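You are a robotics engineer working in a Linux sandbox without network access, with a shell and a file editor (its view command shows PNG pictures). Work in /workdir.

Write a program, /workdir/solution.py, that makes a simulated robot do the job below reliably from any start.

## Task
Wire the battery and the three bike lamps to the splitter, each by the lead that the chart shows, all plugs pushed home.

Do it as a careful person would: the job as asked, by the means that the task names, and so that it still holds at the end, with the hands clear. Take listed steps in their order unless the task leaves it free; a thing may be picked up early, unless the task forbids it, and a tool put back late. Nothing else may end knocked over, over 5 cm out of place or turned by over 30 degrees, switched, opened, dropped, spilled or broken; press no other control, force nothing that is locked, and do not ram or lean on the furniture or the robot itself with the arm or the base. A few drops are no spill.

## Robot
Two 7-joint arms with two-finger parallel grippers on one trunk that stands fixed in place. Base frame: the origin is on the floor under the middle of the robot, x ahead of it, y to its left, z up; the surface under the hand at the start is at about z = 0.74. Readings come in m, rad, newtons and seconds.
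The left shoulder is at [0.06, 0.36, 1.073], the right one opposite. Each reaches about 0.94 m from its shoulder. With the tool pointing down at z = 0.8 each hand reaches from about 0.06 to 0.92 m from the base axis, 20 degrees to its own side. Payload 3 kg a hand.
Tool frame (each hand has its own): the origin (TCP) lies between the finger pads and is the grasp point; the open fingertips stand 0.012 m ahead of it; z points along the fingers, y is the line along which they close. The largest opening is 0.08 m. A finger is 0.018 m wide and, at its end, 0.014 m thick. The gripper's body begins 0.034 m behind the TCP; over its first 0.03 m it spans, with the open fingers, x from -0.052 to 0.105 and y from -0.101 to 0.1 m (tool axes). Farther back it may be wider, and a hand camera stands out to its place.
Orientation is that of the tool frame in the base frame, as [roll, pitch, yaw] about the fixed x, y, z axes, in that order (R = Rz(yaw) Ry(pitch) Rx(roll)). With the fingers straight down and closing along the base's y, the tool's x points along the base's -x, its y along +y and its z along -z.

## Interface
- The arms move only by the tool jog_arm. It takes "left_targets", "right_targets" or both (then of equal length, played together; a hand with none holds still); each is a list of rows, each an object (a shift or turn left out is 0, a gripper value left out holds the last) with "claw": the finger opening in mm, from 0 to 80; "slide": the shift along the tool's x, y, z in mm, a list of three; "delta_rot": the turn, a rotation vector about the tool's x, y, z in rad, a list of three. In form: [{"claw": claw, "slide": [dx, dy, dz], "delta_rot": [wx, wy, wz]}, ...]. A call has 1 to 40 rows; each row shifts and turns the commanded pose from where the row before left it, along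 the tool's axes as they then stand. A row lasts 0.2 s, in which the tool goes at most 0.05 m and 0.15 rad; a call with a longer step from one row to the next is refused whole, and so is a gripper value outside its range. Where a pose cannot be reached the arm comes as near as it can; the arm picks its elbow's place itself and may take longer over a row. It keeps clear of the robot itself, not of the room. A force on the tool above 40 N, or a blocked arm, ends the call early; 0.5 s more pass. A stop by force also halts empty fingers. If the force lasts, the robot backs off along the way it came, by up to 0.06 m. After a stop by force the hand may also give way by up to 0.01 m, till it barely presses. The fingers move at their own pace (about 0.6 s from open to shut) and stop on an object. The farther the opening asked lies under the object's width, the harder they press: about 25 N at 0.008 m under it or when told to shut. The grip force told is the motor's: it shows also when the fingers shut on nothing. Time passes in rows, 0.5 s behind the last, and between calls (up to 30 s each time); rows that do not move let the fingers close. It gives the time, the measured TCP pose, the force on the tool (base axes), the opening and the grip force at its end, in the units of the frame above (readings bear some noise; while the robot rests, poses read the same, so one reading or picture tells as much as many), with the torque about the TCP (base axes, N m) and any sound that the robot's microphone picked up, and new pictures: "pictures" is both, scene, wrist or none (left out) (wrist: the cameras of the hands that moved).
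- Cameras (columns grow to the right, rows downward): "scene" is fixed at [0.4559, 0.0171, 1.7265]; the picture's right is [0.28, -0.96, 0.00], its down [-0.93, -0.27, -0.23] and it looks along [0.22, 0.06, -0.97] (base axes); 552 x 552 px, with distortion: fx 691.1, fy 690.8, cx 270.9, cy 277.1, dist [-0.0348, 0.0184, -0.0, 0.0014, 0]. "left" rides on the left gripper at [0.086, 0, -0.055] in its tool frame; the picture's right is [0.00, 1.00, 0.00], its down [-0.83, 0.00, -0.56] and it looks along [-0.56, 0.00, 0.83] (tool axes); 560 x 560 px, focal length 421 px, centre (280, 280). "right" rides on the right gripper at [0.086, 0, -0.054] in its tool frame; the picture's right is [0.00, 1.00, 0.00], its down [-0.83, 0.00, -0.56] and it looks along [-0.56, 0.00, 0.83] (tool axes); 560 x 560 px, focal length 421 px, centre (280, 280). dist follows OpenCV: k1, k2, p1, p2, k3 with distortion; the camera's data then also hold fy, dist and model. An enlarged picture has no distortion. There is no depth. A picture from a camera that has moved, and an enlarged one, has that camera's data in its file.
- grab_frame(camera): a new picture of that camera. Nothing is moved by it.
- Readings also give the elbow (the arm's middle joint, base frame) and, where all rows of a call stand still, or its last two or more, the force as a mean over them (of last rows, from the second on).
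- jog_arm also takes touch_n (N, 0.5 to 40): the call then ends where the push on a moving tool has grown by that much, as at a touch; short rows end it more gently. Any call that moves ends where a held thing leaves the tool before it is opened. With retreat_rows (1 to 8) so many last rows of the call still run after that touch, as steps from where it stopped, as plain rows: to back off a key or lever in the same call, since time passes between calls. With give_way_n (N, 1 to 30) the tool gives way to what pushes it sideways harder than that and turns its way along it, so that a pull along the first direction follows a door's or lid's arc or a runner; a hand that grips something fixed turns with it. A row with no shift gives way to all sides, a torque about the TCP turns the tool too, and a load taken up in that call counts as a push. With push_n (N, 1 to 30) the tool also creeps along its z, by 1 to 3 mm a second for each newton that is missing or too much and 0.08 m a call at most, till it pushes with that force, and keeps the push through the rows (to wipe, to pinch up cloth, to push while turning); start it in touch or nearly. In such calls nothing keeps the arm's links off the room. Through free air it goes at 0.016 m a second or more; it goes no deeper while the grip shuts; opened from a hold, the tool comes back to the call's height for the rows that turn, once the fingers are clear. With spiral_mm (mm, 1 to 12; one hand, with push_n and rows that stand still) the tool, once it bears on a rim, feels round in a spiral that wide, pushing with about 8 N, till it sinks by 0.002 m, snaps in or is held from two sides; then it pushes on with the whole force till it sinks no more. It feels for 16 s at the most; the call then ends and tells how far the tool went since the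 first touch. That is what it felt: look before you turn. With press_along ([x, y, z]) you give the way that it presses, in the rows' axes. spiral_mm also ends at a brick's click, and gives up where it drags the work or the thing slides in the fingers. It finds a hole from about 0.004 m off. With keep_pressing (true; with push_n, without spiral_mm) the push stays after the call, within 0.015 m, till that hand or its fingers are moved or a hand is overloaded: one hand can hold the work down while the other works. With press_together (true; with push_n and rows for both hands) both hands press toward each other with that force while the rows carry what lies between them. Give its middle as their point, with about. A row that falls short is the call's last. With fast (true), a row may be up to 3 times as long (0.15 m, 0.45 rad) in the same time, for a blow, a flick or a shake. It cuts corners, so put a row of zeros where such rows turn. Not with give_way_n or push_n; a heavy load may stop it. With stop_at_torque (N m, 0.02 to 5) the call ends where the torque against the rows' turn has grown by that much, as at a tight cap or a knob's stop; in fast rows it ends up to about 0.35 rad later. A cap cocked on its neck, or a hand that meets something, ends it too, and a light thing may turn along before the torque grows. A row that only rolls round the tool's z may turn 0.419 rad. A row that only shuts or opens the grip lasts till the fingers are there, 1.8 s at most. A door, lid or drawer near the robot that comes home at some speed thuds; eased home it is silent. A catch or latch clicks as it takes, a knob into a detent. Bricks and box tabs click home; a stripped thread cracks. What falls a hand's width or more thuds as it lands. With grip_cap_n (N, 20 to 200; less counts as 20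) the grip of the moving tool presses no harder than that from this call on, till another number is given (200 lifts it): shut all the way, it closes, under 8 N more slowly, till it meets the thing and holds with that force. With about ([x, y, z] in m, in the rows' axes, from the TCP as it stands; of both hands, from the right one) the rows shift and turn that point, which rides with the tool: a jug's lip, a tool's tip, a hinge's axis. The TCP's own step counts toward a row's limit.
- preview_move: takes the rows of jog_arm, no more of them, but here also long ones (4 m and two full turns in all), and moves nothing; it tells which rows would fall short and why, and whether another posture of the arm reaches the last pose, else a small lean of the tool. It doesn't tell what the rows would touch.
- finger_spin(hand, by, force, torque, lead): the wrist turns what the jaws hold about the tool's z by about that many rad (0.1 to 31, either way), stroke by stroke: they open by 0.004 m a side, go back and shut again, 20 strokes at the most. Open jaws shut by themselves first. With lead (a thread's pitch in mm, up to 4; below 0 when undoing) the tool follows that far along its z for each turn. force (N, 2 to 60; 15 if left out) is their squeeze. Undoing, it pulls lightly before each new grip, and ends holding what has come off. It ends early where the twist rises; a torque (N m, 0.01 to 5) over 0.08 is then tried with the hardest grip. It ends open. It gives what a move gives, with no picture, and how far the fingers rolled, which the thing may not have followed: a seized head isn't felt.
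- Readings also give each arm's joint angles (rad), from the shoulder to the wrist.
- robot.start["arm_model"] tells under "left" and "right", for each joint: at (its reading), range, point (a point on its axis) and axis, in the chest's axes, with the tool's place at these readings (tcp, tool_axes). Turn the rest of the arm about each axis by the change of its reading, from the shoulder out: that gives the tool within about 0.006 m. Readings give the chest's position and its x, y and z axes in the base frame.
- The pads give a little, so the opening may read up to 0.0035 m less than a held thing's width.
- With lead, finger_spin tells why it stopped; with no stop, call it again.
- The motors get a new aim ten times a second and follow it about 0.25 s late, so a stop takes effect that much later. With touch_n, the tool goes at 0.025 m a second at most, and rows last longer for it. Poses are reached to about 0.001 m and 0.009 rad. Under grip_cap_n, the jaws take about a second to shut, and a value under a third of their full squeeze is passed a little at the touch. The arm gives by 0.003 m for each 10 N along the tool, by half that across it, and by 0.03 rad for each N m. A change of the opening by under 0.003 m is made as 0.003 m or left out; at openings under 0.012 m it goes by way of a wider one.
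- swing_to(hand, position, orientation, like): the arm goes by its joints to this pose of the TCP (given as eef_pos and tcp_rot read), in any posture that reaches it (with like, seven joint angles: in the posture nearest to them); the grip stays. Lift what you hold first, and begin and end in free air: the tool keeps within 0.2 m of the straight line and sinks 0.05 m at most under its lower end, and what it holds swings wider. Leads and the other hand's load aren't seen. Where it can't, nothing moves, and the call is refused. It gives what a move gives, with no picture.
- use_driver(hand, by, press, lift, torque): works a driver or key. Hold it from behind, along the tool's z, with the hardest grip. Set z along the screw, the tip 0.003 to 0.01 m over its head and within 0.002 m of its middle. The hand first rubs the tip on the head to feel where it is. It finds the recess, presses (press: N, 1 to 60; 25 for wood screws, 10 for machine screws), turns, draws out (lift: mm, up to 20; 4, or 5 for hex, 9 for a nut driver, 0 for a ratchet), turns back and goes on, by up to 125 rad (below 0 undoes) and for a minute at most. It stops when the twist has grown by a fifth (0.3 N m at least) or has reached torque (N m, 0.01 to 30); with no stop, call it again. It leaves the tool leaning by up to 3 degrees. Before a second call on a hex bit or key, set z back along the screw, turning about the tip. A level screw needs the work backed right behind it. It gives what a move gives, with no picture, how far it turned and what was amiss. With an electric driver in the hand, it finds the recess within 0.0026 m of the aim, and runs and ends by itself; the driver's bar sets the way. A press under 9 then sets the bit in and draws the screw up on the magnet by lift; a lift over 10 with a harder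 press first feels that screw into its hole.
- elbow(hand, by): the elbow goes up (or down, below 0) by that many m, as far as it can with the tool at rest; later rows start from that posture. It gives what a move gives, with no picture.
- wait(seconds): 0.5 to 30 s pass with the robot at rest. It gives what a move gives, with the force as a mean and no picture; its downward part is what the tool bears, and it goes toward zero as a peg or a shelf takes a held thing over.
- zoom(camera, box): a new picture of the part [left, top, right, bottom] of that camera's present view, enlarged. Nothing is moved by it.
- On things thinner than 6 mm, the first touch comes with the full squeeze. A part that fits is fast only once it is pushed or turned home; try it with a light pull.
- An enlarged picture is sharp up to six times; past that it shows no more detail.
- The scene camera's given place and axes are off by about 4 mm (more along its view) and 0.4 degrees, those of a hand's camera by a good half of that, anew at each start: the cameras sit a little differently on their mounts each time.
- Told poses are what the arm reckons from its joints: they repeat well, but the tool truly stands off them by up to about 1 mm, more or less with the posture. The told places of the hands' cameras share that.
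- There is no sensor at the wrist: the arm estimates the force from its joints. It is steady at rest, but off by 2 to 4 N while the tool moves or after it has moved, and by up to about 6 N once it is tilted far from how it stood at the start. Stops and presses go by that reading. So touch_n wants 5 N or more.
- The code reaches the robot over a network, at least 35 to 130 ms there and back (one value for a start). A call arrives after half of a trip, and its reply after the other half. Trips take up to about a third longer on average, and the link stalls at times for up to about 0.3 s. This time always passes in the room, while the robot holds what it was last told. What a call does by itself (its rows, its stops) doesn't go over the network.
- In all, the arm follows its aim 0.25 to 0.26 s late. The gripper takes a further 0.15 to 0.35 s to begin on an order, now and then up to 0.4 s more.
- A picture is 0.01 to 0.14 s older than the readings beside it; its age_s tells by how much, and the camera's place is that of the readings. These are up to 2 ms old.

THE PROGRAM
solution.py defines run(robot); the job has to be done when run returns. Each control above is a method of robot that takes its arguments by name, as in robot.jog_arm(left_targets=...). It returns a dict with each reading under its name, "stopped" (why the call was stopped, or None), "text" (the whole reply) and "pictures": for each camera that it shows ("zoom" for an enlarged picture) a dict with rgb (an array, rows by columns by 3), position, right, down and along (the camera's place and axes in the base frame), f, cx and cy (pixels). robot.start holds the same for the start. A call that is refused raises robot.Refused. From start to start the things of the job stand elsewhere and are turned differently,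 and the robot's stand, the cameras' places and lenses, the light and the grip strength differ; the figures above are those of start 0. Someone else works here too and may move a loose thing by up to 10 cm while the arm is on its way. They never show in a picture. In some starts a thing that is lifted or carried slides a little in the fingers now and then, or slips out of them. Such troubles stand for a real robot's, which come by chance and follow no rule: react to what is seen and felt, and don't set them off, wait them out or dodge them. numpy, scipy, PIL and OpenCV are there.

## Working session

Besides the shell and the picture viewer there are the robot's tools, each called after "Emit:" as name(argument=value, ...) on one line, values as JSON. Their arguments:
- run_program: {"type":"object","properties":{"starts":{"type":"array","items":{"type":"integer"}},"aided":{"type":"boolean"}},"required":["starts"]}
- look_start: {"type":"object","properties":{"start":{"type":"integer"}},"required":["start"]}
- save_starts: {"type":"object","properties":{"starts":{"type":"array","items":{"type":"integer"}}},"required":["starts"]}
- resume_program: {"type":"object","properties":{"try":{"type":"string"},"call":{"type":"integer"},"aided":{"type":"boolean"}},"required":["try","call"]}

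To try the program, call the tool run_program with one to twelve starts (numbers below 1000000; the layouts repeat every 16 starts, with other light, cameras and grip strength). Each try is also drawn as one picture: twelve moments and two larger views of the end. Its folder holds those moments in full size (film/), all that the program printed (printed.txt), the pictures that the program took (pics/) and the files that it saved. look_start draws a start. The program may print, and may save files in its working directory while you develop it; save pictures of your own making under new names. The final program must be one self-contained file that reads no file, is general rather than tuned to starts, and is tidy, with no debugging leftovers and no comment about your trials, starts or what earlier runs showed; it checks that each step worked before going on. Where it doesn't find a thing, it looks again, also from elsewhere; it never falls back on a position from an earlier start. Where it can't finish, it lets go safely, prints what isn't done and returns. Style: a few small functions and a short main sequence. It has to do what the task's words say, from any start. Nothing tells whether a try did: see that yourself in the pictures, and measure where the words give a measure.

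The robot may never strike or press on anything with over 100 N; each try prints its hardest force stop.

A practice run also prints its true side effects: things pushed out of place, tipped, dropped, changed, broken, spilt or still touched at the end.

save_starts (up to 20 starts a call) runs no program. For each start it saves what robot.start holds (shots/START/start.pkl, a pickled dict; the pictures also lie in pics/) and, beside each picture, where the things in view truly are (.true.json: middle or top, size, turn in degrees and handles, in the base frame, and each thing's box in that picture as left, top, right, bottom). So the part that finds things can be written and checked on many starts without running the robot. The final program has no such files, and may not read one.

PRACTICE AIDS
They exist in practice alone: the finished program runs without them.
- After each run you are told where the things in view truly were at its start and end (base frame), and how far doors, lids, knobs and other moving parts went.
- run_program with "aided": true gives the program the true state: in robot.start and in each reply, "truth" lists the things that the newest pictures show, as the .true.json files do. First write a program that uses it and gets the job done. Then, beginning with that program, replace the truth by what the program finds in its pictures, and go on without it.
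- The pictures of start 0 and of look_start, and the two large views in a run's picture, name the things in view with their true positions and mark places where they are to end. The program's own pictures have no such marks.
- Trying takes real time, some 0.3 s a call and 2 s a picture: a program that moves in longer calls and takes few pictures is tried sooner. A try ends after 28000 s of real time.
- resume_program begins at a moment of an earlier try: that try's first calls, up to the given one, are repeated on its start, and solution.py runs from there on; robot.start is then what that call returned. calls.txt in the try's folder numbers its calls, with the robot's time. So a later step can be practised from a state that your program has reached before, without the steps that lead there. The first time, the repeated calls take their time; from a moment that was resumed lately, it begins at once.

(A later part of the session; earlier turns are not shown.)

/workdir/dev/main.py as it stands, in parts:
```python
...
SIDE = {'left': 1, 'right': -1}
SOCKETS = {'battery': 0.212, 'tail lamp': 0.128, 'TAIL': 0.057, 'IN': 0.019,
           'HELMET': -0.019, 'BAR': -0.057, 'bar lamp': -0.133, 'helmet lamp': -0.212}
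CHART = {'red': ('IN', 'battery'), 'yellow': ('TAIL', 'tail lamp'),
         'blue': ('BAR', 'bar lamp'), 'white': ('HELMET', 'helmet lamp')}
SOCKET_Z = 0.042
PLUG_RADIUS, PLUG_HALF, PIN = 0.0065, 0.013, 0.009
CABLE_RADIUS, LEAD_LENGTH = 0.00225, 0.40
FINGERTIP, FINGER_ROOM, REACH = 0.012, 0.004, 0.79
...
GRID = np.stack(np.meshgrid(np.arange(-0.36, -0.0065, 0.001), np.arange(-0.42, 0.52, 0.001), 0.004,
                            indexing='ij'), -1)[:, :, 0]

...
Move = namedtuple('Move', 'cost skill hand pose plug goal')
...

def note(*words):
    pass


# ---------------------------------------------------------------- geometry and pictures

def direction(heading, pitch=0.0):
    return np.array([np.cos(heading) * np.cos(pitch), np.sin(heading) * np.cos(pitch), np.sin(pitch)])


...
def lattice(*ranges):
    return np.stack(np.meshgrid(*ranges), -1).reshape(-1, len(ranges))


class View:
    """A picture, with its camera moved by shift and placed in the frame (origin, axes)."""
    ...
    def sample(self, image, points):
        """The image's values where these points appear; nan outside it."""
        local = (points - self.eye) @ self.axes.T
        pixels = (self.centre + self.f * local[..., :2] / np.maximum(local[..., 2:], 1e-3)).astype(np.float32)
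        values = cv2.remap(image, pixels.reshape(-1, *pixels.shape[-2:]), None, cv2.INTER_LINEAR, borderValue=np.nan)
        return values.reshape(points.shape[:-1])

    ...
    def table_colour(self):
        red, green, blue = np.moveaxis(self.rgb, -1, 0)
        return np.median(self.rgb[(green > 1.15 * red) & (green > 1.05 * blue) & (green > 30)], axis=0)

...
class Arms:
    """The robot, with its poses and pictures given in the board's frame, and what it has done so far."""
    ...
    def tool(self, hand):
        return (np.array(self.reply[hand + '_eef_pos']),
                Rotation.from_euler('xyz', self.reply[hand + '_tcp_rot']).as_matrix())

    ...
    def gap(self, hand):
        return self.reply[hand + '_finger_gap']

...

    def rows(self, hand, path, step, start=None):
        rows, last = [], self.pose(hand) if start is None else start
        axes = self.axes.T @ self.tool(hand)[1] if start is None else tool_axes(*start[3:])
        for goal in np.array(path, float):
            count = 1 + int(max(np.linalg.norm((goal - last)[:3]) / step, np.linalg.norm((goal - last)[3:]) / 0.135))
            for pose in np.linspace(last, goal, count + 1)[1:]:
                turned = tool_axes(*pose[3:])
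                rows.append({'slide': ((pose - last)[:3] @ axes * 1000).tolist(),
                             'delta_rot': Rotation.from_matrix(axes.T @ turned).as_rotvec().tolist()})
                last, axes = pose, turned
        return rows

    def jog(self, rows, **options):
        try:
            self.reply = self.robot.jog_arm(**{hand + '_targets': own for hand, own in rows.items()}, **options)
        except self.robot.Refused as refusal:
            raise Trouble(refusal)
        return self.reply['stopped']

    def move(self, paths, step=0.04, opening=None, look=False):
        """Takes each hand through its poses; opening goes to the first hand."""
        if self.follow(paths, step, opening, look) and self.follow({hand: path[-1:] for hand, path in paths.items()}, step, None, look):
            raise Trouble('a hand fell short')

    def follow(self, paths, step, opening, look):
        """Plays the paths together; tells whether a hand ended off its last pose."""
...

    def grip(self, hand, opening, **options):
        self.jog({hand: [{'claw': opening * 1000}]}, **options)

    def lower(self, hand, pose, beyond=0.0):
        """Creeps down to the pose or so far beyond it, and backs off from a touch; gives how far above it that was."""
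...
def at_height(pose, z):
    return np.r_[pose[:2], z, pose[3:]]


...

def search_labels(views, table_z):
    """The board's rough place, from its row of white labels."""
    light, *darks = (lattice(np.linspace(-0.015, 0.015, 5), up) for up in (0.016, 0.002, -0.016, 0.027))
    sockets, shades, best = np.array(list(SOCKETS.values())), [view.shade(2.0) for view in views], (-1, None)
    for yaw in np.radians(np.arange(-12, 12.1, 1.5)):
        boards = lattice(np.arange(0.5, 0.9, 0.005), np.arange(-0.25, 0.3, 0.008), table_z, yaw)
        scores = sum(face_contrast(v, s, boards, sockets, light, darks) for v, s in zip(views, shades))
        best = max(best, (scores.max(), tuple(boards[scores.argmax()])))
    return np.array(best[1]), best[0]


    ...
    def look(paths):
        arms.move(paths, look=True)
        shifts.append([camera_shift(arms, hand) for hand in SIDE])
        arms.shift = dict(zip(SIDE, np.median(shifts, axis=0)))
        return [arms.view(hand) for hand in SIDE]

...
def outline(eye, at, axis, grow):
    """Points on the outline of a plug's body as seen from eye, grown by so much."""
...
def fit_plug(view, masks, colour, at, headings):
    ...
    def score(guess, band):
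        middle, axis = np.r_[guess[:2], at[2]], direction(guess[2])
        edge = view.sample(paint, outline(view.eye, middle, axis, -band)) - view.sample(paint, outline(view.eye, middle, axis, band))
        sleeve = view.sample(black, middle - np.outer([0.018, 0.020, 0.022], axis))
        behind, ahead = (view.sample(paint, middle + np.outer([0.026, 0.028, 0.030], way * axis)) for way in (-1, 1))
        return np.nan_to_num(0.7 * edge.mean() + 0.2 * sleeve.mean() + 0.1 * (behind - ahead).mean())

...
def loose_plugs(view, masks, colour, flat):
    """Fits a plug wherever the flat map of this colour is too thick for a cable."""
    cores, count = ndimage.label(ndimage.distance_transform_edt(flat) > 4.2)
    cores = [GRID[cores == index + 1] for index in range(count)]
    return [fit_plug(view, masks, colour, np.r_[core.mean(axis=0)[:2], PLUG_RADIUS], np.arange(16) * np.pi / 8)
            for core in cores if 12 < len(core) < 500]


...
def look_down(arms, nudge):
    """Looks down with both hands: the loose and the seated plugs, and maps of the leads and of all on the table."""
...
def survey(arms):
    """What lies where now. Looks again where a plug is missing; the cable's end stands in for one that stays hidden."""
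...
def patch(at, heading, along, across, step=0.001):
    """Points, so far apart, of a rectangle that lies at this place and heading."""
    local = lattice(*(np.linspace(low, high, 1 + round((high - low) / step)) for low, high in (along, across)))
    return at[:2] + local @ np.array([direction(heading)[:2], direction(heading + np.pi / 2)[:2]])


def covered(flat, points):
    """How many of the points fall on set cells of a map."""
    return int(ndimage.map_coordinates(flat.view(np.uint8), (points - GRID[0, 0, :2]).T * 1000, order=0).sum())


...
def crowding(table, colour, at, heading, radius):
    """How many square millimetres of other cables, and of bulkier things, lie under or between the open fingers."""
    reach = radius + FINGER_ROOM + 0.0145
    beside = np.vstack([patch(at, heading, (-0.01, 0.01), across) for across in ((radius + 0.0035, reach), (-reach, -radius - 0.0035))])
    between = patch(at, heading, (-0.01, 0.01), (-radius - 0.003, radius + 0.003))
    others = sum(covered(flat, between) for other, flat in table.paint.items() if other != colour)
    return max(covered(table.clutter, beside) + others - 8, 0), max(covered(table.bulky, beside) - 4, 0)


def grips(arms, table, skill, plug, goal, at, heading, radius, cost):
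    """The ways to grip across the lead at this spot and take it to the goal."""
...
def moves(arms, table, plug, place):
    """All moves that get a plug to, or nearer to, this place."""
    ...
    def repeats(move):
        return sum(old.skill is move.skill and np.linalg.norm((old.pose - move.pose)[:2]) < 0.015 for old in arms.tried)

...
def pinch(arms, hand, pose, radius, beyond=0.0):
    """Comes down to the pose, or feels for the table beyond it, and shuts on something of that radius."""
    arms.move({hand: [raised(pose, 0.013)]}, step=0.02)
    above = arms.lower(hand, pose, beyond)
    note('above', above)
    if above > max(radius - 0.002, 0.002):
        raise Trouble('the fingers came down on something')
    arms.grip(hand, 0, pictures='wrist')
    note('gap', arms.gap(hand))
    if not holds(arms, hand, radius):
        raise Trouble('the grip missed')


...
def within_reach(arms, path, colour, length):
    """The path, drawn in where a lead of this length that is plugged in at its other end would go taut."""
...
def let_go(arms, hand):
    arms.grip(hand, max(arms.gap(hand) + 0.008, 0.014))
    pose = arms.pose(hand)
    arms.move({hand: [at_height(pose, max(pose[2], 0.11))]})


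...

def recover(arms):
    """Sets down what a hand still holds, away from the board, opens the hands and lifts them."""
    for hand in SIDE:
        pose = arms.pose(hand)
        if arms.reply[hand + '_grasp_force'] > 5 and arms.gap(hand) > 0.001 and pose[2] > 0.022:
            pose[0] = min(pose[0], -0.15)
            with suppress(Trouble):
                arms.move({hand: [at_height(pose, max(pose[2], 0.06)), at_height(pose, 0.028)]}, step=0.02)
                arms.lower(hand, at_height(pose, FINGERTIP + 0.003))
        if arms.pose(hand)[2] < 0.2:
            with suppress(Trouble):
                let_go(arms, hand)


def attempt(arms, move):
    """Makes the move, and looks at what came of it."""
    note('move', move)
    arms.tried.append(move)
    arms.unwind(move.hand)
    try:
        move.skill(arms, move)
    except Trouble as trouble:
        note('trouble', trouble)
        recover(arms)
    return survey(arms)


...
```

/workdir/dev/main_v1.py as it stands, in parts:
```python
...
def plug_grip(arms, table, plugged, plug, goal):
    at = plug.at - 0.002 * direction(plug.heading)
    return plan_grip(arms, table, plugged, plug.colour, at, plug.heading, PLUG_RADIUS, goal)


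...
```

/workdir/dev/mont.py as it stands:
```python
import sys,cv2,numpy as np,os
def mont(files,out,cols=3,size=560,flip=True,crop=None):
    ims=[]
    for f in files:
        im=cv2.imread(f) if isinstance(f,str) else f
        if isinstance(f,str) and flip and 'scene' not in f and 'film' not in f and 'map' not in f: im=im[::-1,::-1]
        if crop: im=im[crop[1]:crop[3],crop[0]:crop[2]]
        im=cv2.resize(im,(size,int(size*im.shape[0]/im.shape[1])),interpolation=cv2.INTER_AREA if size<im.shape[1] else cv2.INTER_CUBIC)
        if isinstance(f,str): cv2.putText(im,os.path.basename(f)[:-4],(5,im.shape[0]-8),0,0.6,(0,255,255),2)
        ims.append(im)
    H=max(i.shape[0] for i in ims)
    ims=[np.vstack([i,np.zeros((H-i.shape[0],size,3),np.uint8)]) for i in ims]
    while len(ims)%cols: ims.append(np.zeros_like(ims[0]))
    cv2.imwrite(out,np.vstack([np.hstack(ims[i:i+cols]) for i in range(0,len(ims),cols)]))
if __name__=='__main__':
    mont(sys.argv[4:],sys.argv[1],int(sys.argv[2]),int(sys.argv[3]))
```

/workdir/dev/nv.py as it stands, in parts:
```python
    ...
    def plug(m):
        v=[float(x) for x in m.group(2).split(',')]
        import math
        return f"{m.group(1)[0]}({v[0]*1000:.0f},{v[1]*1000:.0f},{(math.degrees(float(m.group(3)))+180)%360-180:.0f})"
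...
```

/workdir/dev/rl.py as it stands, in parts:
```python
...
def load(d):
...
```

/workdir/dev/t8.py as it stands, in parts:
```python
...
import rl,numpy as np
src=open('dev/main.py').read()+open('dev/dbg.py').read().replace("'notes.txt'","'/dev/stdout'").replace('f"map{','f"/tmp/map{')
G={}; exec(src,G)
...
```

```bash
cd /workdir; for s in 53 54; do echo == $s; grep "expected\|ring\|pushed\|plug_in\|trouble" runs/014_start$s/notes.txt | cut -c1-150; done; cat dev/inhand.py
```

```text
== 53
[239s #92] move plug_in L c=-0.04 b(-124,178,91) at(-124,176,91) to(0,-57)
[254s #97] expected [-2. -0.  7.]
[254s #97] ring BAR [-0.1  0.2] 0.6264 held [-2.   0.   6.9] 0.5201
[260s #99] pushed 24 [ 15.1   0.2  -0.8   0.8 -34.1] True it sank and bears again, or is held from
[266s #102] move plug_in R c=-0.04 b(-122,-223,-70) at(-123,-221,-70) to(0,-133)
[280s #107] expected [-2.  -0.   6.9]
[280s #107] ring bar lamp [0.3 0.2] 0.3962 held [-1.8 -0.   6.9] 0.1241
[287s #109] pushed 24 [ 14.9  -0.1  -1.1  12.  -28.2] True  it sank and bears again, or is held fro
[291s #112] move plug_in L c=-0.04 r(-158,-178,-91) at(-158,-176,-91) to(0,19)
[307s #117] expected [-3.  -0.   6.4]
[307s #117] ring IN [-0.1  0.3] 0.5982 held [-2.1  0.   6.2] -0.3612
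[326s #119] pushed 24 [  9.8   0.4  -1.5  -9.3 -16.7] False 
[334s #120] pushed 30 [17.7 -0.  -1.6 17.  34.3] True it sank and bears again, or is held from
[339s #123] move plug_in L c=-0.04 r(-157,218,78) at(-158,216,78) to(0,212)
[352s #128] expected [-1.6 -0.   7.4]
[352s #128] ring battery [-0.2  0.5] 0.6126 held [-1.7  0.   7.2] -0.0659
[358s #130] pushed 24 [ 14.9   0.5  -0.3  -6.3 -29.9] True it sank and bears again, or is held from
[363s #133] move plug_in L c=-0.04 w(-192,177,90) at(-192,175,90) to(0,-19)
[377s #138] expected [-1.8  0.   6.1]
[377s #138] ring HELMET [-0.   0.2] 0.6321 held [-0.7  0.   5.7] -0.3648
[383s #140] pushed 24 [ 13.8   0.1  -0.4  -6.3 -21.6] True it sank and bears again, or is held from
[388s #143] move plug_in R c=-0.04 w(-190,-222,-73) at(-191,-220,-73) to(0,-212)
[401s #148] expected [-2.   0.   7.1]
[401s #148] ring helmet lamp [0.7 0.1] 0.4763 held [-1.2  0.   7.3] -0.5454
[406s #150] pushed 24 [ 14.8  -0.5  -0.9   1.2 -30.5] True  it sank and bears again, or is held fro
[411s #153] move plug_in L c=-0.04 y(-229,-178,-94) at(-229,-176,-94) to(0,57)
[426s #158] expected [-1.8  0.   7.5]
[426s #158] ring TAIL [-0.1  0.3] 0.6303 held [-2.3  0.   7.3] -0.0820
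[432s #160] pushed 24 [ 14.8   0.2  -0.7   2.7 -21.6] True it sank and bears again, or is held from
[437s #163] move plug_in L c=-0.04 y(-229,234,61) at(-230,233,61) to(0,128)
[449s #168] expected [-1.7  0.   7.6]
[449s #168] ring tail lamp [-0.   0.2] 0.6453 held [-2.3  0.   6.9] 0.4665
[461s #170] pushed 24 [ 15.1  -0.3  -0.7  20.9 -43.1] True it sank and bears again, or is held from
== 54
[218s #83] move plug_in L c=-0.04 b(-116,231,81) at(-116,229,81) to(0,-57)
[233s #88] expected [-2.1 -0.   6.2]
[233s #88] ring BAR [0.5 0.5] 0.4794 held [-1.9 -0.   5.4] -0.1055
[238s #90] pushed 24 [ 13.    0.4   0.2  -4.7 -12.2] True it sank and bears again, or is held from
[244s #93] move plug_in R c=-0.01 b(-128,-175,-69) at(-129,-173,-69) to(0,-133)
[258s #99] expected [-2.4 -0.  10.3]
[258s #99] ring bar lamp [0.9 0.7] 0.4791 held [-4.  -0.   9.5] 0.8880
[277s #101] pushed 24 [ 8.8 -0.3  0.3  8.4 -6.5] False 
[285s #102] pushed 30 [ 13.4  -0.    1.4  10.5 -46.5] True  it sank and bears again, or is held fro
[289s #105] move plug_in R c=-0.04 r(-153,-225,-90) at(-153,-223,-90) to(0,19)
[304s #110] expected [-2.1 -0.   7.6]
[304s #110] ring IN [0.8 0.4] 0.5580 held [-2.   0.   7.2] -0.4405
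[314s #112] pushed 24 [  9.2  -0.2   2.8   3.2 -41.3] False  it sank and bears again, or is held fro
[322s #113] pushed 30 [  9.7   0.1   2.7  -5.3 -44.3] False  it sank and bears again, or is held fro
[324s #114] trouble the red plug did not go into IN
[334s #119] move plug_in R c=0.03 r(-150,15,9) at(-152,15,9) to(0,19)
[346s #124] expected [-2.5  0.   8.1]
[346s #124] ring IN [0.8 0.6] 0.5601 held [-2.2  0.   7.5] 2.1057
[357s #126] pushed 24 [ 14.2  -0.5   0.3  19.6 -29.8] True  it sank and bears again, or is held fro
[362s #129] move plug_in L c=-0.02 r(-163,209,37) at(-165,208,27) to(0,212)
[374s #134] expected [-2.7  0.   7. ]
[374s #134] ring battery [0.7 1.5] 0.4723 held [-2.5  0.   5.2] 6.3074
[380s #136] pushed 24 [ 14.9   0.2   0.3  -3.2 -17.1] True it sank and bears again, or is held from
[385s #139] move plug_in L c=-0.04 y(-192,-178,-95) at(-191,-176,-95) to(0,57)
[400s #144] expected [-2.1 -0.   6.5]
[400s #144] ring TAIL [0.7 1.4] 0.4157 held [-2.1 -0.   5. ] -0.0984
[405s #146] pushed 24 [ 13.1  -0.1   0.7  -1.3 -16.3] True it sank and bears again, or is held from
[410s #149] move plug_in L c=-0.04 y(-194,230,69) at(-194,228,69) to(0,128)
[423s #154] expected [-2.   0.   6.5]
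[423s #154] ring tail lamp [0.3 1.9] 0.4884 held [-1.7  0.   6. ] 0.1831
[433s #156] pushed 24 [ 14.2   0.9  -0.1 -27.8 -22.2] True it sank and bears again, or is held from
[438s #159] move plug_in R c=-0.04 w(-227,180,92) at(-227,178,92) to(0,-19)
[452s #164] expected [-1.1 -0.   6.9]
[452s #164] ring HELMET [0.7 1. ] 0.6213 held [-0.9 -0.   6.6] -1.6906
[457s #166] pushed 24 [ 14.5  -0.1  -0.5  -1.2 -14.5] True  it sank and bears again, or is held fro
[462s #169] move plug_in R c=-0.04 w(-229,-228,-67) at(-230,-226,-67) to(0,-212)
[474s #174] expected [-2.8 -0.   7.1]
[474s #174] ring helmet lamp [0.8 0. ] 0.4202 held [-1.8  0.   6.3] -0.0924
[479s #176] pushed 24 [ 12.   -0.2  -0.    3.7 -18.4] True  it sank and bears again, or is held fro
import sys,cv2,numpy as np; sys.path.insert(0,'dev'); import rl,mont
# run:call ... -> pinch picture and ready picture before that push
ims=[]
for a in sys.argv[1:]:
    d,c=a.split(':'); D=rl.load('runs/'+d); L=D['log']; c=int(c)
    h='left' if 'left_targets' in L[c-1][1] else 'right'
    fs=[L[i][2]['pictures'][h]['file'] for i in range(c-1,c-8,-1) if h in (L[i][2].get('pictures') or {})][:2][::-1]
    for f in fs:
        im=cv2.imread(f)[::-1,::-1][40:300,170:390].copy(); cv2.putText(im,a[4:],(2,12),0,0.45,(0,255,255),1); ims.append(im)
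mont.mont(ims,'/tmp/m.png',4,400)
```

```bash
cd /workdir; cat dev/rl.py; cat > dev/t9.py <<'E'
import sys,glob; sys.path.insert(0,'dev')
import numpy as np, cv2, rl, main as M
def cover(arms,hand):
    view = M.View(arms.reply['pictures'][hand], *arms.tool(hand), arms.shift[hand])
    across = arms.gap(hand) / 2 + np.linspace(0.0015, 0.006, 5)
    pads = M.lattice(0.008, np.r_[across, -across], np.linspace(-0.005, 0.01, 12))
    masks = view.masks(view.table_colour())
    return {c: float(np.nan_to_num(view.sample(masks[c], pads)).mean()) for c in M.CHART}
class R: start={}
for d in sys.argv[1:]:
    D=rl.load(d); worst=0; hits=[]; n=0
    for i,(name,kw,r) in enumerate(D['log']):
        P=r.get('pictures') or {}
        if i>1 and len(P)==2 and min(r['left_eef_pos'][2],r['right_eef_pos'][2])>1.0:
            a=M.Arms(R); a.reply=r; a.shift=D['shift']
            for h in P:
                P[h]['rgb']=cv2.imread(P[h]['file'])[...,::-1]
                c=cover(a,h); m=max(c.values()); n+=1
                if m>0.02: hits.append((i+1,h[0],max(c,key=c.get)[0],round(m,2)))
                else: worst=max(worst,m)
                del P[h]['rgb']
    print(d,n,round(worst,3),hits[:14])
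E
python dev/t9.py runs/013* runs/014* runs/012*
```

```text
# load runs offline
import pickle,glob,json,os,cv2,numpy as np
def load(d):
    D=pickle.load(open(d+'/log.pkl','rb'))
    idx={}
    for f in glob.glob(d+'/pics/*.json'):
        if 'true' in f: continue
        j=json.load(open(f)); cam=f.split('_')[-1][:-5]
        if 'position' in j: idx.setdefault(cam,[]).append((int(os.path.basename(f).split('_')[0]),np.array(j['position']),f[:-5]+'.png'))
    for cam in idx: idx[cam].sort(key=lambda e:e[0])
    ptr={c:1 if c!='zoom' else 0 for c in idx}
    for n,kw,r in D['log']:
        for cam,p in (r.get('pictures') or {}).items():
            if cam not in idx: continue
            k=ptr[cam]
            while k<len(idx[cam]) and np.linalg.norm(idx[cam][k][1]-p['position'])>3e-4: k+=1
            if k<len(idx[cam]): p['file']=idx[cam][k][2]; ptr[cam]=k+1
    return D
def pic(p):
    q=dict(p); q['rgb']=cv2.imread(p['file'])[...,::-1].copy(); return q
runs/013_start32 62 0.017 [(3, 'r', 'w', 0.04), (13, 'r', 'w', 0.03), (130, 'r', 'w', 0.03), (140, 'r', 'w', 0.04)]
runs/013_start35 134 0.015 [(3, 'r', 'w', 0.04), (112, 'r', 'w', 0.03), (193, 'r', 'w', 0.02), (200, 'r', 'w', 0.02), (215, 'r', 'w', 0.03), (225, 'r', 'w', 0.03), (246, 'r', 'y', 0.2), (247, 'r', 'y', 0.02), (275, 'r', 'w', 0.02), (286, 'r', 'w', 0.04), (301, 'r', 'r', 0.15), (302, 'r', 'r', 0.04), (310, 'r', 'r', 0.03), (311, 'r', 'r', 0.03)]
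runs/013_start37 50 0.018 [(53, 'l', 'w', 0.03)]
runs/013_start47 42 0.019 [(3, 'r', 'w', 0.07), (12, 'r', 'w', 0.03), (68, 'r', 'w', 0.04), (88, 'r', 'w', 0.03), (108, 'r', 'w', 0.04), (138, 'r', 'w', 0.02), (148, 'r', 'w', 0.04), (160, 'r', 'w', 0.04), (161, 'r', 'w', 0.02)]
runs/014_start48 46 0.018 [(3, 'r', 'w', 0.05), (124, 'r', 'w', 0.05)]
runs/014_start49 44 0.019 []
runs/014_start50 62 0.018 [(133, 'r', 'w', 0.03), (152, 'r', 'w', 0.04), (162, 'r', 'w', 0.05), (172, 'r', 'w', 0.03)]
runs/014_start51 44 0.018 [(12, 'r', 'r', 0.02), (12, 'l', 'w', 0.03), (22, 'r', 'r', 0.02), (22, 'l', 'r', 0.02), (37, 'l', 'r', 0.03), (79, 'r', 'r', 0.02), (89, 'r', 'w', 0.04), (123, 'r', 'r', 0.03), (133, 'r', 'r', 0.02), (143, 'r', 'r', 0.02), (153, 'r', 'r', 0.02)]
runs/014_start52 40 0.019 [(12, 'l', 'w', 0.03), (21, 'r', 'r', 0.02), (21, 'l', 'r', 0.02), (40, 'r', 'r', 0.02), (59, 'r', 'r', 0.02), (139, 'r', 'r', 0.02), (139, 'l', 'r', 0.02), (159, 'r', 'r', 0.02), (159, 'l', 'r', 0.03)]
runs/014_start53 42 0.017 [(3, 'r', 'w', 0.05), (12, 'r', 'w', 0.02)]
runs/014_start54 42 0.02 [(12, 'l', 'w', 0.04), (21, 'l', 'w', 0.05)]
runs/014_start55 46 0.018 [(3, 'r', 'w', 0.02), (3, 'l', 'w', 0.03), (18, 'r', 'w', 0.03)]
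runs/012_start16 44 0.019 [(3, 'r', 'w', 0.03), (12, 'r', 'w', 0.04), (21, 'r', 'r', 0.02)]
runs/012_start17 44 0.011 [(12, 'l', 'w', 0.04), (97, 'r', 'w', 0.03)]
runs/012_start18 44 0.018 [(3, 'r', 'w', 0.03), (12, 'r', 'w', 0.02), (26, 'r', 'r', 0.02)]
runs/012_start20 40 0.019 []
runs/012_start25 48 0.017 [(3, 'r', 'w', 0.04), (14, 'r', 'w', 0.03), (14, 'l', 'w', 0.04), (23, 'r', 'w', 0.04), (23, 'l', 'w', 0.04), (33, 'r', 'w', 0.03), (39, 'r', 'w', 0.03), (48, 'r', 'w', 0.04), (104, 'l', 'r', 0.03), (130, 'r', 'w', 0.04), (154, 'r', 'w', 0.02), (164, 'l', 'w', 0.03), (184, 'r', 'w', 0.03), (204, 'r', 'w', 0.03)]
runs/012_start29 42 0.016 [(40, 'r', 'w', 0.03), (93, 'r', 'w', 0.02)]
runs/012_start30 40 0.016 [(3, 'r', 'w', 0.08), (41, 'r', 'w', 0.02)]
runs/012_start31 40 0.02 [(75, 'r', 'r', 0.03), (95, 'r', 'r', 0.03), (155, 'r', 'r', 0.03)]
```

```bash
cd /workdir; cp dev/main.py dev/main_v4.py; python - <<'E'
s=open('dev/main.py').read()
old=s[s.index("def recover(arms):"):s.index("def attempt(")]
new='''def shed(arms, hand):
    """Sweeps the open fingers to and fro just above the leads, which strips off a cable that hangs over a pad."""
    y = np.clip(arms.pose(hand)[1], -0.1, 0.1)
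    sweep = ((0, 0.11), (0, 0.03), (0.08, 0.03), (-0.08, 0.03), (-0.04, 0.03), (-0.04, 0.11))
    arms.move({hand: [(-0.17, y + by, z, 0, 0) for by, z in sweep]}, step=0.03, opening=0.06)


def recover(arms):
    """Sets down what a hand still holds, away from the board, opens the hands and lifts them."""
    for hand in SIDE:
        pose, shut, empty = arms.pose(hand), arms.reply[hand + '_grasp_force'] > 5, arms.gap(hand) < 0.001
        with suppress(Trouble):
            if shut and not empty and pose[2] > 0.022:
                pose[0] = min(pose[0], -0.15)
                arms.move({hand: [at_height(pose, max(pose[2], 0.06)), at_height(pose, 0.028)]}, step=0.02)
                arms.lower(hand, at_height(pose, FINGERTIP + 0.003))
        with suppress(Trouble):
            if pose[2] < 0.2:
                let_go(arms, hand)
                if shut and empty:
                    shed(arms, hand)


'''
open('dev/main.py','w').write(s.replace(old,new))
import pickle,numpy as np
D=pickle.load(open('runs/013_start35/log.pkl','rb'))
t=f'''
def _run(robot):
    arms = Arms(robot); arms.origin=np.array({D['origin'].tolist()}); arms.axes=np.array({D['axes'].tolist()})
    arms.shift={{h:np.array(v) for h,v in { {h:v.tolist() for h,v in D['shift'].items()} }.items()}}
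    arms.plugged={{'BAR','bar lamp'}}
    g=arms.gap('right'); recover(arms)
    if g>0.001: shed(arms,'right')
    look_down(arms,0); survey(arms)
'''
open('/tmp/t.py','w').write(t)
E
cat dev/main.py dev/dbg.py /tmp/t.py > solution.py
```

```text
(no output)
```

Emit:
resume_program(try="013_start35", call=243, aided=true)

```text
start 35: the program ran to its end; ended at 603 s after 5 calls; force stops 0; side effects: none; picture: runs/015_start35/film.png
truly, at the start (base frame, m): blue lead middle [0.586, -0.015, 0.743]; blue plug middle [0.592, 0.187, 0.746], turned -2.0 degrees; blue plug middle [0.578, -0.217, 0.746], turned 178.0 degrees; red lead middle [0.548, 0.081, 0.744]; red plug middle [0.572, 0.281, 0.746], turned -1.0 degrees; red plug middle [0.526, -0.12, 0.746], turned 177.0 degrees; white lead middle [0.473, -0.035, 0.743]; white plug middle [0.508, 0.163, 0.746], turned -10.0 degrees; white plug middle [0.438, -0.234, 0.746], turned 170.0 degrees; yellow lead middle [0.551, 0.077, 0.743]; yellow plug middle [0.513, 0.274, 0.746], turned 1.0 degrees; yellow plug middle [0.595, -0.12, 0.747], turned -172.0 degrees; pedal platform middle [0.627, 0.46, 0.81], turned -90.0 degrees; wiring chart middle [0.806, 0.037, 0.873], turned -94.0 degrees; spindle nut middle [0.544, 0.49, 0.763], turned -90.0 degrees; orange t-shirt middle [0.527, -0.578, 0.742], its own corners (two of the hem, then the upper outer ends) [[0.758, -0.745, 0.742], [0.758, -0.412, 0.742], [0.412, -0.326, 0.743], [0.412, -0.83, 0.743]], the middle of its top edge [0.324, -0.578, 0.742], 100% lying open
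truly, at the end (base frame, m): blue lead middle [0.494, -0.07, 0.76]; blue plug middle [0.599, -0.028, 0.782], turned -88.0 degrees; blue plug middle [0.599, -0.103, 0.782], turned -90.0 degrees; red lead middle [0.414, 0.055, 0.744]; red plug middle [0.418, 0.257, 0.747], turned 178.0 degrees; red plug middle [0.404, -0.146, 0.747], turned -4.0 degrees; white lead middle [0.391, 0.008, 0.743]; white plug middle [0.381, 0.21, 0.747], turned 8.0 degrees; white plug middle [0.39, -0.193, 0.747], turned 179.0 degrees; yellow lead middle [0.471, -0.058, 0.755]; yellow plug middle [0.401, -0.032, 0.749], turned 149.0 degrees; yellow plug middle [0.534, 0.002, 0.75], turned -57.0 degrees; pedal platform middle [0.627, 0.46, 0.81], turned -90.0 degrees; wiring chart middle [0.806, 0.037, 0.873], turned -94.0 degrees
```

```bash
cd /workdir; cat runs/015_start35/notes.txt; ls runs/015_start35/pics | tail; P=runs/015_start35/pics; python dev/mont.py /tmp/m.png 3 480 $(ls $P/*right.png | tail -3)
```

```text
[603s #5] map 0 r(-208,-178,-94) r(-194,228,89) y(-212,-62,-135) y(-76,-30,78) w(-222,-225,-93) w(-231,180,100)
294_left.json
294_left.png
294_right.json
294_right.png
295_left.json
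295_left.png
295_right.json
295_right.png
```

View /tmp/m.png

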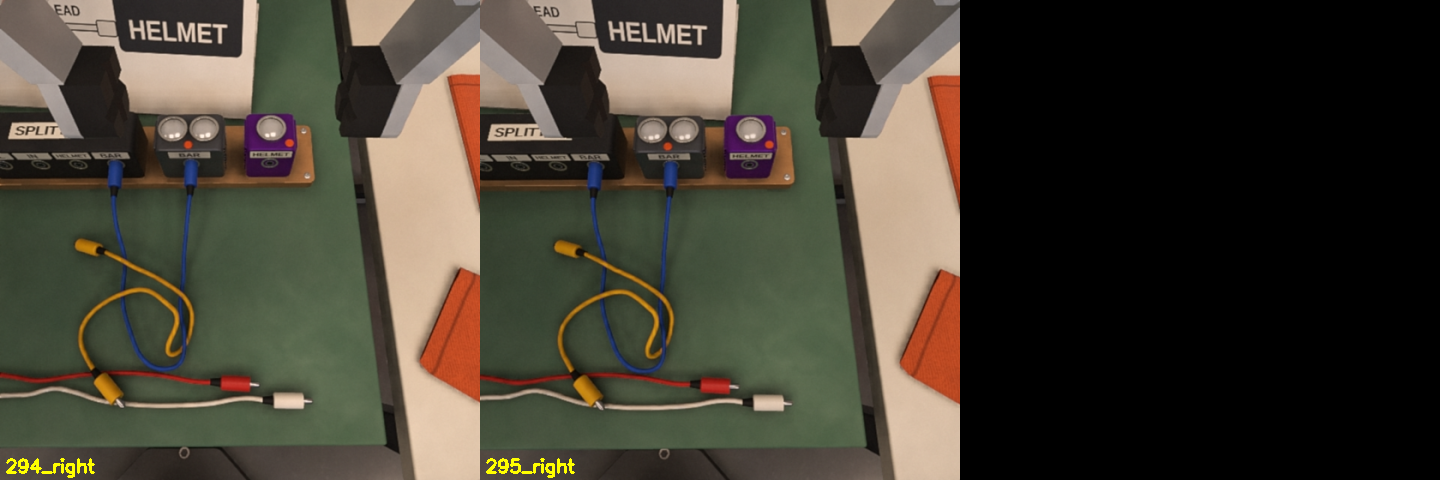

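Emit:
resume_program(try="013_start35", call=296, aided=true)

```text
start 35: the program ran to its end; ended at 732 s after 8 calls; force stops 0; side effects: none; picture: runs/016_start35/film.png
truly, at the start (base frame, m): blue lead middle [0.586, -0.015, 0.743]; blue plug middle [0.592, 0.187, 0.746], turned -2.0 degrees; blue plug middle [0.578, -0.217, 0.746], turned 178.0 degrees; red lead middle [0.548, 0.081, 0.744]; red plug middle [0.572, 0.281, 0.746], turned -1.0 degrees; red plug middle [0.526, -0.12, 0.746], turned 177.0 degrees; white lead middle [0.473, -0.035, 0.743]; white plug middle [0.508, 0.163, 0.746], turned -10.0 degrees; white plug middle [0.438, -0.234, 0.746], turned 170.0 degrees; yellow lead middle [0.551, 0.077, 0.743]; yellow plug middle [0.513, 0.274, 0.746], turned 1.0 degrees; yellow plug middle [0.595, -0.12, 0.747], turned -172.0 degrees; pedal platform middle [0.627, 0.46, 0.81], turned -90.0 degrees; wiring chart middle [0.806, 0.037, 0.873], turned -94.0 degrees; spindle nut middle [0.544, 0.49, 0.763], turned -90.0 degrees; orange t-shirt middle [0.527, -0.578, 0.742], its own corners (two of the hem, then the upper outer ends) [[0.758, -0.745, 0.742], [0.758, -0.412, 0.742], [0.412, -0.326, 0.743], [0.412, -0.83, 0.743]], the middle of its top edge [0.324, -0.578, 0.742], 100% lying open
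truly, at the end (base frame, m): blue lead middle [0.493, -0.073, 0.762]; blue plug middle [0.599, -0.028, 0.782], turned -88.0 degrees; blue plug middle [0.599, -0.103, 0.782], turned -87.0 degrees; red lead middle [0.381, -0.069, 0.75]; red plug middle [0.438, 0.001, 0.747], turned 67.0 degrees; red plug middle [0.483, -0.068, 0.748], turned 135.0 degrees; white lead middle [0.387, 0.009, 0.743]; white plug middle [0.381, 0.211, 0.747], turned 5.0 degrees; white plug middle [0.389, -0.193, 0.747], turned 178.0 degrees; yellow lead middle [0.522, -0.28, 0.701]; yellow plug middle [0.374, -0.274, 0.747], turned 89.0 degrees; pedal platform middle [0.627, 0.46, 0.81], turned -90.0 degrees; spindle nut middle [0.544, 0.49, 0.763], turned -90.0 degrees
```

```bash
cd /workdir; cat runs/016_start35/notes.txt; P=runs/016_start35/pics; python dev/mont.py /tmp/m.png 2 480 $(ls $P/*right.png | tail -1) $(ls $P/*left.png | tail -1)
```

```text
[729s #7] look again
[732s #8] look again
[732s #8] map 0 r(-129,-97,48) r(-175,-30,-19) y(-61,-304,?) y(-138,-301,?) w(-223,-226,-91) w(-231,181,96)
```

View /tmp/m.png

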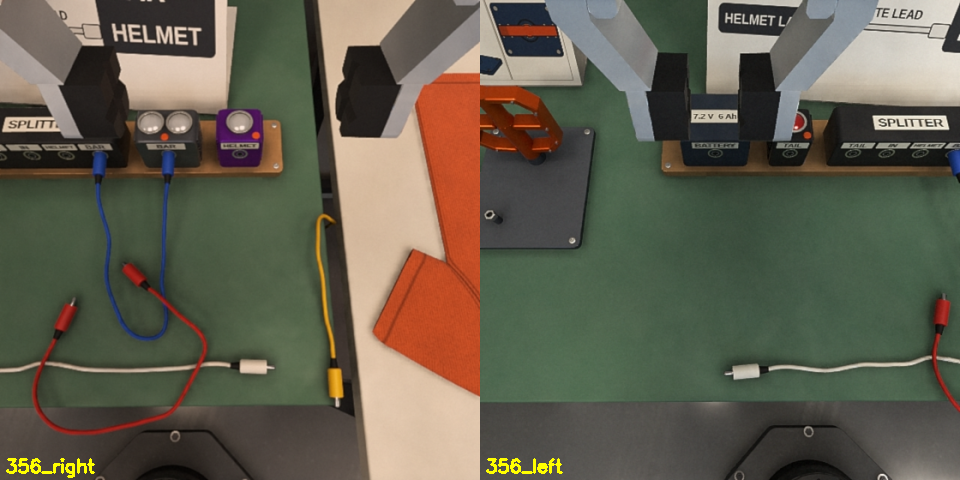

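```bash
cd /workdir; awk 'length>120 {print FILENAME": "FNR": "$0}' dev/main.py | cut -c13-; python -m pyflakes dev/main.py 2>&1 | head
```

```text
 146:         return np.max(np.broadcast_arrays(*(np.linalg.norm((point - shoulder)[..., :2], axis=-1) for point in points)), axis=0)
 169:         if self.follow(paths, step, opening, look) and self.follow({hand: path[-1:] for hand, path in paths.items()}, step, None, look):
 190:                 self.reply = self.robot.swing_to(hand=hand, position=self.reply[hand + '_eef_pos'], orientation=self.reply[hand + '_tcp_rot'],
 287:         board, score = search_labels(look({hand: [(ahead, apart * side, 1.05, 0, 0)] for hand, side in SIDE.items()}), 0.74)
 291:         views = look({hand: [np.r_[board[:3] + axes @ (-0.13, 0.15 * side, 0.16), board[3], 0.26]] for hand, side in SIDE.items()})
 325:         edge = view.sample(paint, outline(view.eye, middle, axis, -band)) - view.sample(paint, outline(view.eye, middle, axis, band))
 338:     """Where the held plug sits in the tool's axes, and the tilt that makes it level, from the rims of its body and sleeve."""
 342:         return np.array([(along + grow * out[0], (radius + grow * out[1]) * np.sin(angle), (radius + grow * out[1]) * np.cos(angle))
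 351:     guesses = lattice(np.arange(-0.008, 0.0081, 0.0008), 0, np.arange(-0.0056, 0.0057, 0.0008), np.arange(-0.24, 0.25, 0.04))
 378:     arms.move({hand: [(-0.125 - nudge, (0.18 + nudge) * side, 0.285 + nudge, 0, -0.26)] for hand, side in SIDE.items()}, look=True)
 389:         fits = [fit for hand in SIDE for fit in loose_plugs(views[hand], masks[hand], colour, (flat[hand][colour] > 0.5) & top)]
 401:     bulky = cv2.morphologyEx(clutter.view(np.uint8), cv2.MORPH_OPEN, cv2.getStructuringElement(cv2.MORPH_ELLIPSE, (11, 11))) > 0
 453:     beside = np.vstack([patch(at, heading, (-0.01, 0.01), across) for across in ((radius + 0.0035, reach), (-reach, -radius - 0.0035))])
 468:                     yield Move(cost + hindrance + 0.01 * stretch, skill, hand, np.r_[at[:2], FINGERTIP, yaw, 0], plug, goal)
 473:         yield from grips(arms, table, skill, plug, goal, plug.at - 0.002 * direction(plug.heading), plug.heading, PLUG_RADIUS, 0)
 499:             under += covered(table.bulky, patch(start, 0, (-0.005 if start[0] > -0.045 else -0.011, 0.01), (-0.018, 0.018)))
 500:             snagged = sum(covered(flat, patch(start, 0, (goal[0] - start[0] - 0.01, 0), (-0.016, 0.016))) for flat in wired)
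 522:     return min((move._replace(cost=move.cost + 0.06 * repeats(move)) for move in options), key=lambda move: move.cost, default=None)
 607:     path = within_reach(arms, [at_height(arms.pose(hand), height), above, down], move.plug.colour, LEAD_LENGTH - overhang)
 631:         note('pushed', force, (arms.pose(hand) - ready) * 1000, 'snap' in arms.reply['text'], str(arms.reply['stopped'])[30:70])
 716:             yield from (move._replace(cost=move.cost - 0.07 * rank + 0.1 * plug.at[0]) for move in moves(arms, table, plug, place))
python3.13: No module named pyflakes
```

```bash
cd /workdir; cp dev/main.py dev/main_v5.py; cat > /tmp/tidy.py <<'E'
s=open('dev/main.py').read()
def rep(a,b):
    global s
    assert s.count(a)==1,(s.count(a),a)
    s=s.replace(a,b)
rep('''def direction(heading, pitch=0.0):
    return np.array([np.cos(heading) * np.cos(pitch), np.sin(heading) * np.cos(pitch), np.sin(pitch)])''',
'''def direction(heading):
    return np.array([np.cos(heading), np.sin(heading), 0])''')
rep('''SOCKETS = {'battery': 0.212, 'tail lamp': 0.128, 'TAIL': 0.057, 'IN': 0.019,
''','''SOCKETS = {'battery': 0.212, 'tail lamp': 0.128, 'TAIL': 0.057, 'IN': 0.019,  # y along the board
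''')
rep('''CHART = {'red': ('IN', 'battery'), 'yellow': ('TAIL', 'tail lamp'),
''','''CHART = {'red': ('IN', 'battery'), 'yellow': ('TAIL', 'tail lamp'),  # as printed on the set's wiring chart
''')
rep('''SOCKET_Z = 0.042''','''TABLE_Z, SOCKET_Z = 0.74, 0.042''')
rep('''indexing='ij'), -1)[:, :, 0]''','''indexing='ij'), -1)[:, :, 0]  # the millimetre cells of the table's maps''')
rep('''        return np.max(np.broadcast_arrays(*(np.linalg.norm((point - shoulder)[..., :2], axis=-1) for point in points)), axis=0)
''','''        distances = [np.linalg.norm((point - shoulder)[..., :2], axis=-1) for point in points]
        return np.max(np.broadcast_arrays(*distances), axis=0)
''')
rep('''    def rows(self, hand, path, step, start=None):
''','''    def rows(self, hand, path, step, start=None):
        """The jog rows, at most a step long, that lead through these poses."""
''')
rep('''        if self.follow(paths, step, opening, look) and self.follow({hand: path[-1:] for hand, path in paths.items()}, step, None, look):
''','''        ends = {hand: path[-1:] for hand, path in paths.items()}
        if self.follow(paths, step, opening, look) and self.follow(ends, step, None, look):
''')
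rep('''                self.reply = self.robot.swing_to(hand=hand, position=self.reply[hand + '_eef_pos'], orientation=self.reply[hand + '_tcp_rot'],
''','''                self.reply = self.robot.swing_to(hand=hand, position=self.reply[hand + '_eef_pos'],
                                                 orientation=self.reply[hand + '_tcp_rot'],
''')
rep('''    def grip(self, hand, opening, **options):
        self.jog({hand: [{'claw': opening * 1000}]}, **options)''','''    def grip(self, hand, opening):
        self.jog({hand: [{'claw': opening * 1000}]})''')
rep("arms.grip(hand, 0, pictures='wrist')","arms.grip(hand, 0)")
rep('''def search_labels(views, table_z):''','''def search_labels(views):''')
rep('''np.arange(-0.25, 0.3, 0.008), table_z, yaw)''','''np.arange(-0.25, 0.3, 0.008), TABLE_Z, yaw)''')
rep('''        board, score = search_labels(look({hand: [(ahead, apart * side, 1.05, 0, 0)] for hand, side in SIDE.items()}), 0.74)
''','''        board, score = search_labels(look({hand: [(ahead, apart * side, 1.05, 0, 0)] for hand, side in SIDE.items()}))
''')
rep('''        views = look({hand: [np.r_[board[:3] + axes @ (-0.13, 0.15 * side, 0.16), board[3], 0.26]] for hand, side in SIDE.items()})
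''','''        views = look({hand: [np.r_[board[:3] + axes @ (-0.13, 0.15 * side, 0.16), board[3], 0.26]]
                      for hand, side in SIDE.items()})
''')
rep('''        edge = view.sample(paint, outline(view.eye, middle, axis, -band)) - view.sample(paint, outline(view.eye, middle, axis, band))
''','''        inside, outside = (view.sample(paint, outline(view.eye, middle, axis, grow)) for grow in (-band, band))
''')
rep('0.7 * edge.mean() + 0.2','0.7 * (inside - outside).mean() + 0.2')
rep('''"""Where the held plug sits in the tool's axes, and the tilt that makes it level, from the rims of its body and sleeve."""''',
    '''"""Where the held plug sits in the tool's axes, and the tilt that makes it level, from the rims seen on it."""''')
rep('''        return np.array([(along + grow * out[0], (radius + grow * out[1]) * np.sin(angle), (radius + grow * out[1]) * np.cos(angle))
''','''        return np.array([(along + grow * out[0], *(radius + grow * out[1]) * np.array([np.sin(angle), np.cos(angle)]))
''')
rep('''    guesses = lattice(np.arange(-0.008, 0.0081, 0.0008), 0, np.arange(-0.0056, 0.0057, 0.0008), np.arange(-0.24, 0.25, 0.04))
''','''    guesses = lattice(np.linspace(-0.008, 0.008, 21), 0, np.linspace(-0.0056, 0.0056, 15), np.linspace(-0.24, 0.24, 13))
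''')
rep('''    arms.move({hand: [(-0.125 - nudge, (0.18 + nudge) * side, 0.285 + nudge, 0, -0.26)] for hand, side in SIDE.items()}, look=True)
''','''    arms.move({hand: [(-0.125 - nudge, (0.18 + nudge) * side, 0.285 + nudge, 0, -0.26)]
               for hand, side in SIDE.items()}, look=True)
''')
rep('''        fits = [fit for hand in SIDE for fit in loose_plugs(views[hand], masks[hand], colour, (flat[hand][colour] > 0.5) & top)]
''','''        fits = [fit for hand in SIDE
                for fit in loose_plugs(views[hand], masks[hand], colour, (flat[hand][colour] > 0.5) & top)]
''')
rep('''    bulky = cv2.morphologyEx(clutter.view(np.uint8), cv2.MORPH_OPEN, cv2.getStructuringElement(cv2.MORPH_ELLIPSE, (11, 11))) > 0
''','''    disc = cv2.getStructuringElement(cv2.MORPH_ELLIPSE, (11, 11))
    bulky = cv2.morphologyEx(clutter.view(np.uint8), cv2.MORPH_OPEN, disc) > 0
''')
rep('''    reach = radius + FINGER_ROOM + 0.0145
    beside = np.vstack([patch(at, heading, (-0.01, 0.01), across) for across in ((radius + 0.0035, reach), (-reach, -radius - 0.0035))])
''','''    near, far = radius + 0.0035, radius + FINGER_ROOM + 0.0145
    beside = np.vstack([patch(at, heading, (-0.01, 0.01), across) for across in ((near, far), (-far, -near))])
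''')
rep('''                    yield Move(cost + hindrance + 0.01 * stretch, skill, hand, np.r_[at[:2], FINGERTIP, yaw, 0], plug, goal)
''','''                    pose = np.r_[at[:2], FINGERTIP, yaw, 0]
                    yield Move(cost + hindrance + 0.01 * stretch, skill, hand, pose, plug, goal)
''')
rep('''        yield from grips(arms, table, skill, plug, goal, plug.at - 0.002 * direction(plug.heading), plug.heading, PLUG_RADIUS, 0)
''','''        at = plug.at - 0.002 * direction(plug.heading)
        yield from grips(arms, table, skill, plug, goal, at, plug.heading, PLUG_RADIUS, 0)
''')
rep('''            under += covered(table.bulky, patch(start, 0, (-0.005 if start[0] > -0.045 else -0.011, 0.01), (-0.018, 0.018)))
            snagged = sum(covered(flat, patch(start, 0, (goal[0] - start[0] - 0.01, 0), (-0.016, 0.016))) for flat in wired)
''','''            depth = 0.005 if start[0] > -0.045 else 0.011
            under += covered(table.bulky, patch(start, 0, (-depth, 0.01), (-0.018, 0.018)))
            track = patch(start, 0, (goal[0] - start[0] - 0.01, 0), (-0.016, 0.016))
            snagged = sum(covered(flat, track) for flat in wired)
''')
rep('''    return min((move._replace(cost=move.cost + 0.06 * repeats(move)) for move in options), key=lambda move: move.cost, default=None)
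''','''    return min(options, key=lambda move: move.cost + 0.06 * repeats(move), default=None)
''')
rep('''    path = within_reach(arms, [at_height(arms.pose(hand), height), above, down], move.plug.colour, LEAD_LENGTH - overhang)
''','''    lifted = at_height(arms.pose(hand), height)
    path = within_reach(arms, [lifted, above, down], move.plug.colour, LEAD_LENGTH - overhang)
''')
rep('''            yield from (move._replace(cost=move.cost - 0.07 * rank + 0.1 * plug.at[0]) for move in moves(arms, table, plug, place))
''','''            for move in moves(arms, table, plug, place):
                yield move._replace(cost=move.cost - 0.07 * rank + 0.1 * plug.at[0])
''')
open('dev/main.py','w').write(s)
E
python /tmp/tidy.py; cat > dev/build.py <<'E'
# final build: main.py without the notes
import re
s=open('dev/main.py').read()
s=s.replace("def note(*words):\n    pass\n\n\n","")
s=re.sub(r"(?m)^ +note\(.*\)\n","",s)
assert 'note' not in s
open('solution.py','w').write(s); compile(s,'solution.py','exec')
E
python dev/build.py; awk 'length>120 {print FNR": "$0}' solution.py; wc -l solution.py; sed -n '/^def look_down/,/^# ---.* choosing/p' solution.py
```

```text
777 solution.py
def look_down(arms, nudge):
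    """Looks down with both hands: the loose and the seated plugs, and maps of the leads and of all on the table."""
    arms.move({hand: [(-0.125 - nudge, (0.18 + nudge) * side, 0.285 + nudge, 0, -0.26)]
               for hand, side in SIDE.items()}, look=True)
    views = {hand: arms.view(hand) for hand in SIDE}
    arms.table_colour = {hand: view.table_colour() for hand, view in views.items()}
    masks = {hand: view.masks(arms.table_colour[hand]) for hand, view in views.items()}
    flat = {hand: {name: views[hand].sample(mask, GRID) for name, mask in masks[hand].items()} for hand in SIDE}
    by_left = np.isnan(flat['right']['table']) | (GRID[..., 1] > 0) & ~np.isnan(flat['left']['table'])
    joined = {name: np.where(by_left, flat['left'][name], flat['right'][name]) > 0.5 for name in flat['left']}
    top = table_top(joined['table'])
    inner = ndimage.binary_erosion(top, iterations=4, border_value=1)
    plugs, seated = {colour: [] for colour in CHART}, set()
    for colour, sockets in CHART.items():
        fits = [fit for hand in SIDE
                for fit in loose_plugs(views[hand], masks[hand], colour, (flat[hand][colour] > 0.5) & top)]
        for plug, score in sorted(fits, key=lambda fit: -fit[1] + 0.1 * abs(fit[0].at[1])):
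            if score > 0.5 and all(np.linalg.norm(plug.at - other.at) > 0.012 for other in plugs[colour]):
                plugs[colour].append(plug)
        for name in sockets:
            body = lattice(np.linspace(-0.023, -0.003, 8), SOCKETS[name] + np.linspace(-0.003, 0.003, 3), SOCKET_Z)
            cover = max(np.nan_to_num(views[hand].sample(masks[hand][colour], body)).mean() for hand in SIDE)
            if cover > 0.6:
                seated.add(name)
    paint = {colour: without_specks(joined[colour] & inner) for colour in CHART}
    clutter = ~joined['table'] & inner
    disc = cv2.getStructuringElement(cv2.MORPH_ELLIPSE, (11, 11))
    bulky = cv2.morphologyEx(clutter.view(np.uint8), cv2.MORPH_OPEN, disc) > 0
    return Table(plugs, seated, paint, clutter, bulky, GRID[top & (abs(GRID[..., 1]) < 0.01), 0].min())


def survey(arms):
    """What lies where now. Looks again where a plug is missing; the cable's end stands in for one that stays hidden."""
    for nudge in (0, 0.03):
        table = look_down(arms, nudge)
        if arms.plugged <= table.seated and all(
                len(table.plugs[colour]) >= len(set(CHART[colour]) - arms.plugged) for colour in CHART):
            break
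    arms.plugged &= table.seated
    for colour, plugs in table.plugs.items():
        cells, loose = GRID[table.paint[colour]], len(set(CHART[colour]) - arms.plugged)
        while len(plugs) < loose and len(cells):
            ends = [plug.at for plug in plugs] + [socket(name) for name in arms.plugged & set(CHART[colour])]
            apart = np.min([np.linalg.norm(cells - end, axis=1) for end in ends or [cells.mean(axis=0)]], axis=0)
            plugs.append(Plug(colour, cells[apart.argmax()], None))
        plugs[:] = sorted(plugs[:loose], key=lambda plug: plug.at[1])
    return table


# ---------------------------------------------------------------- choosing moves
```

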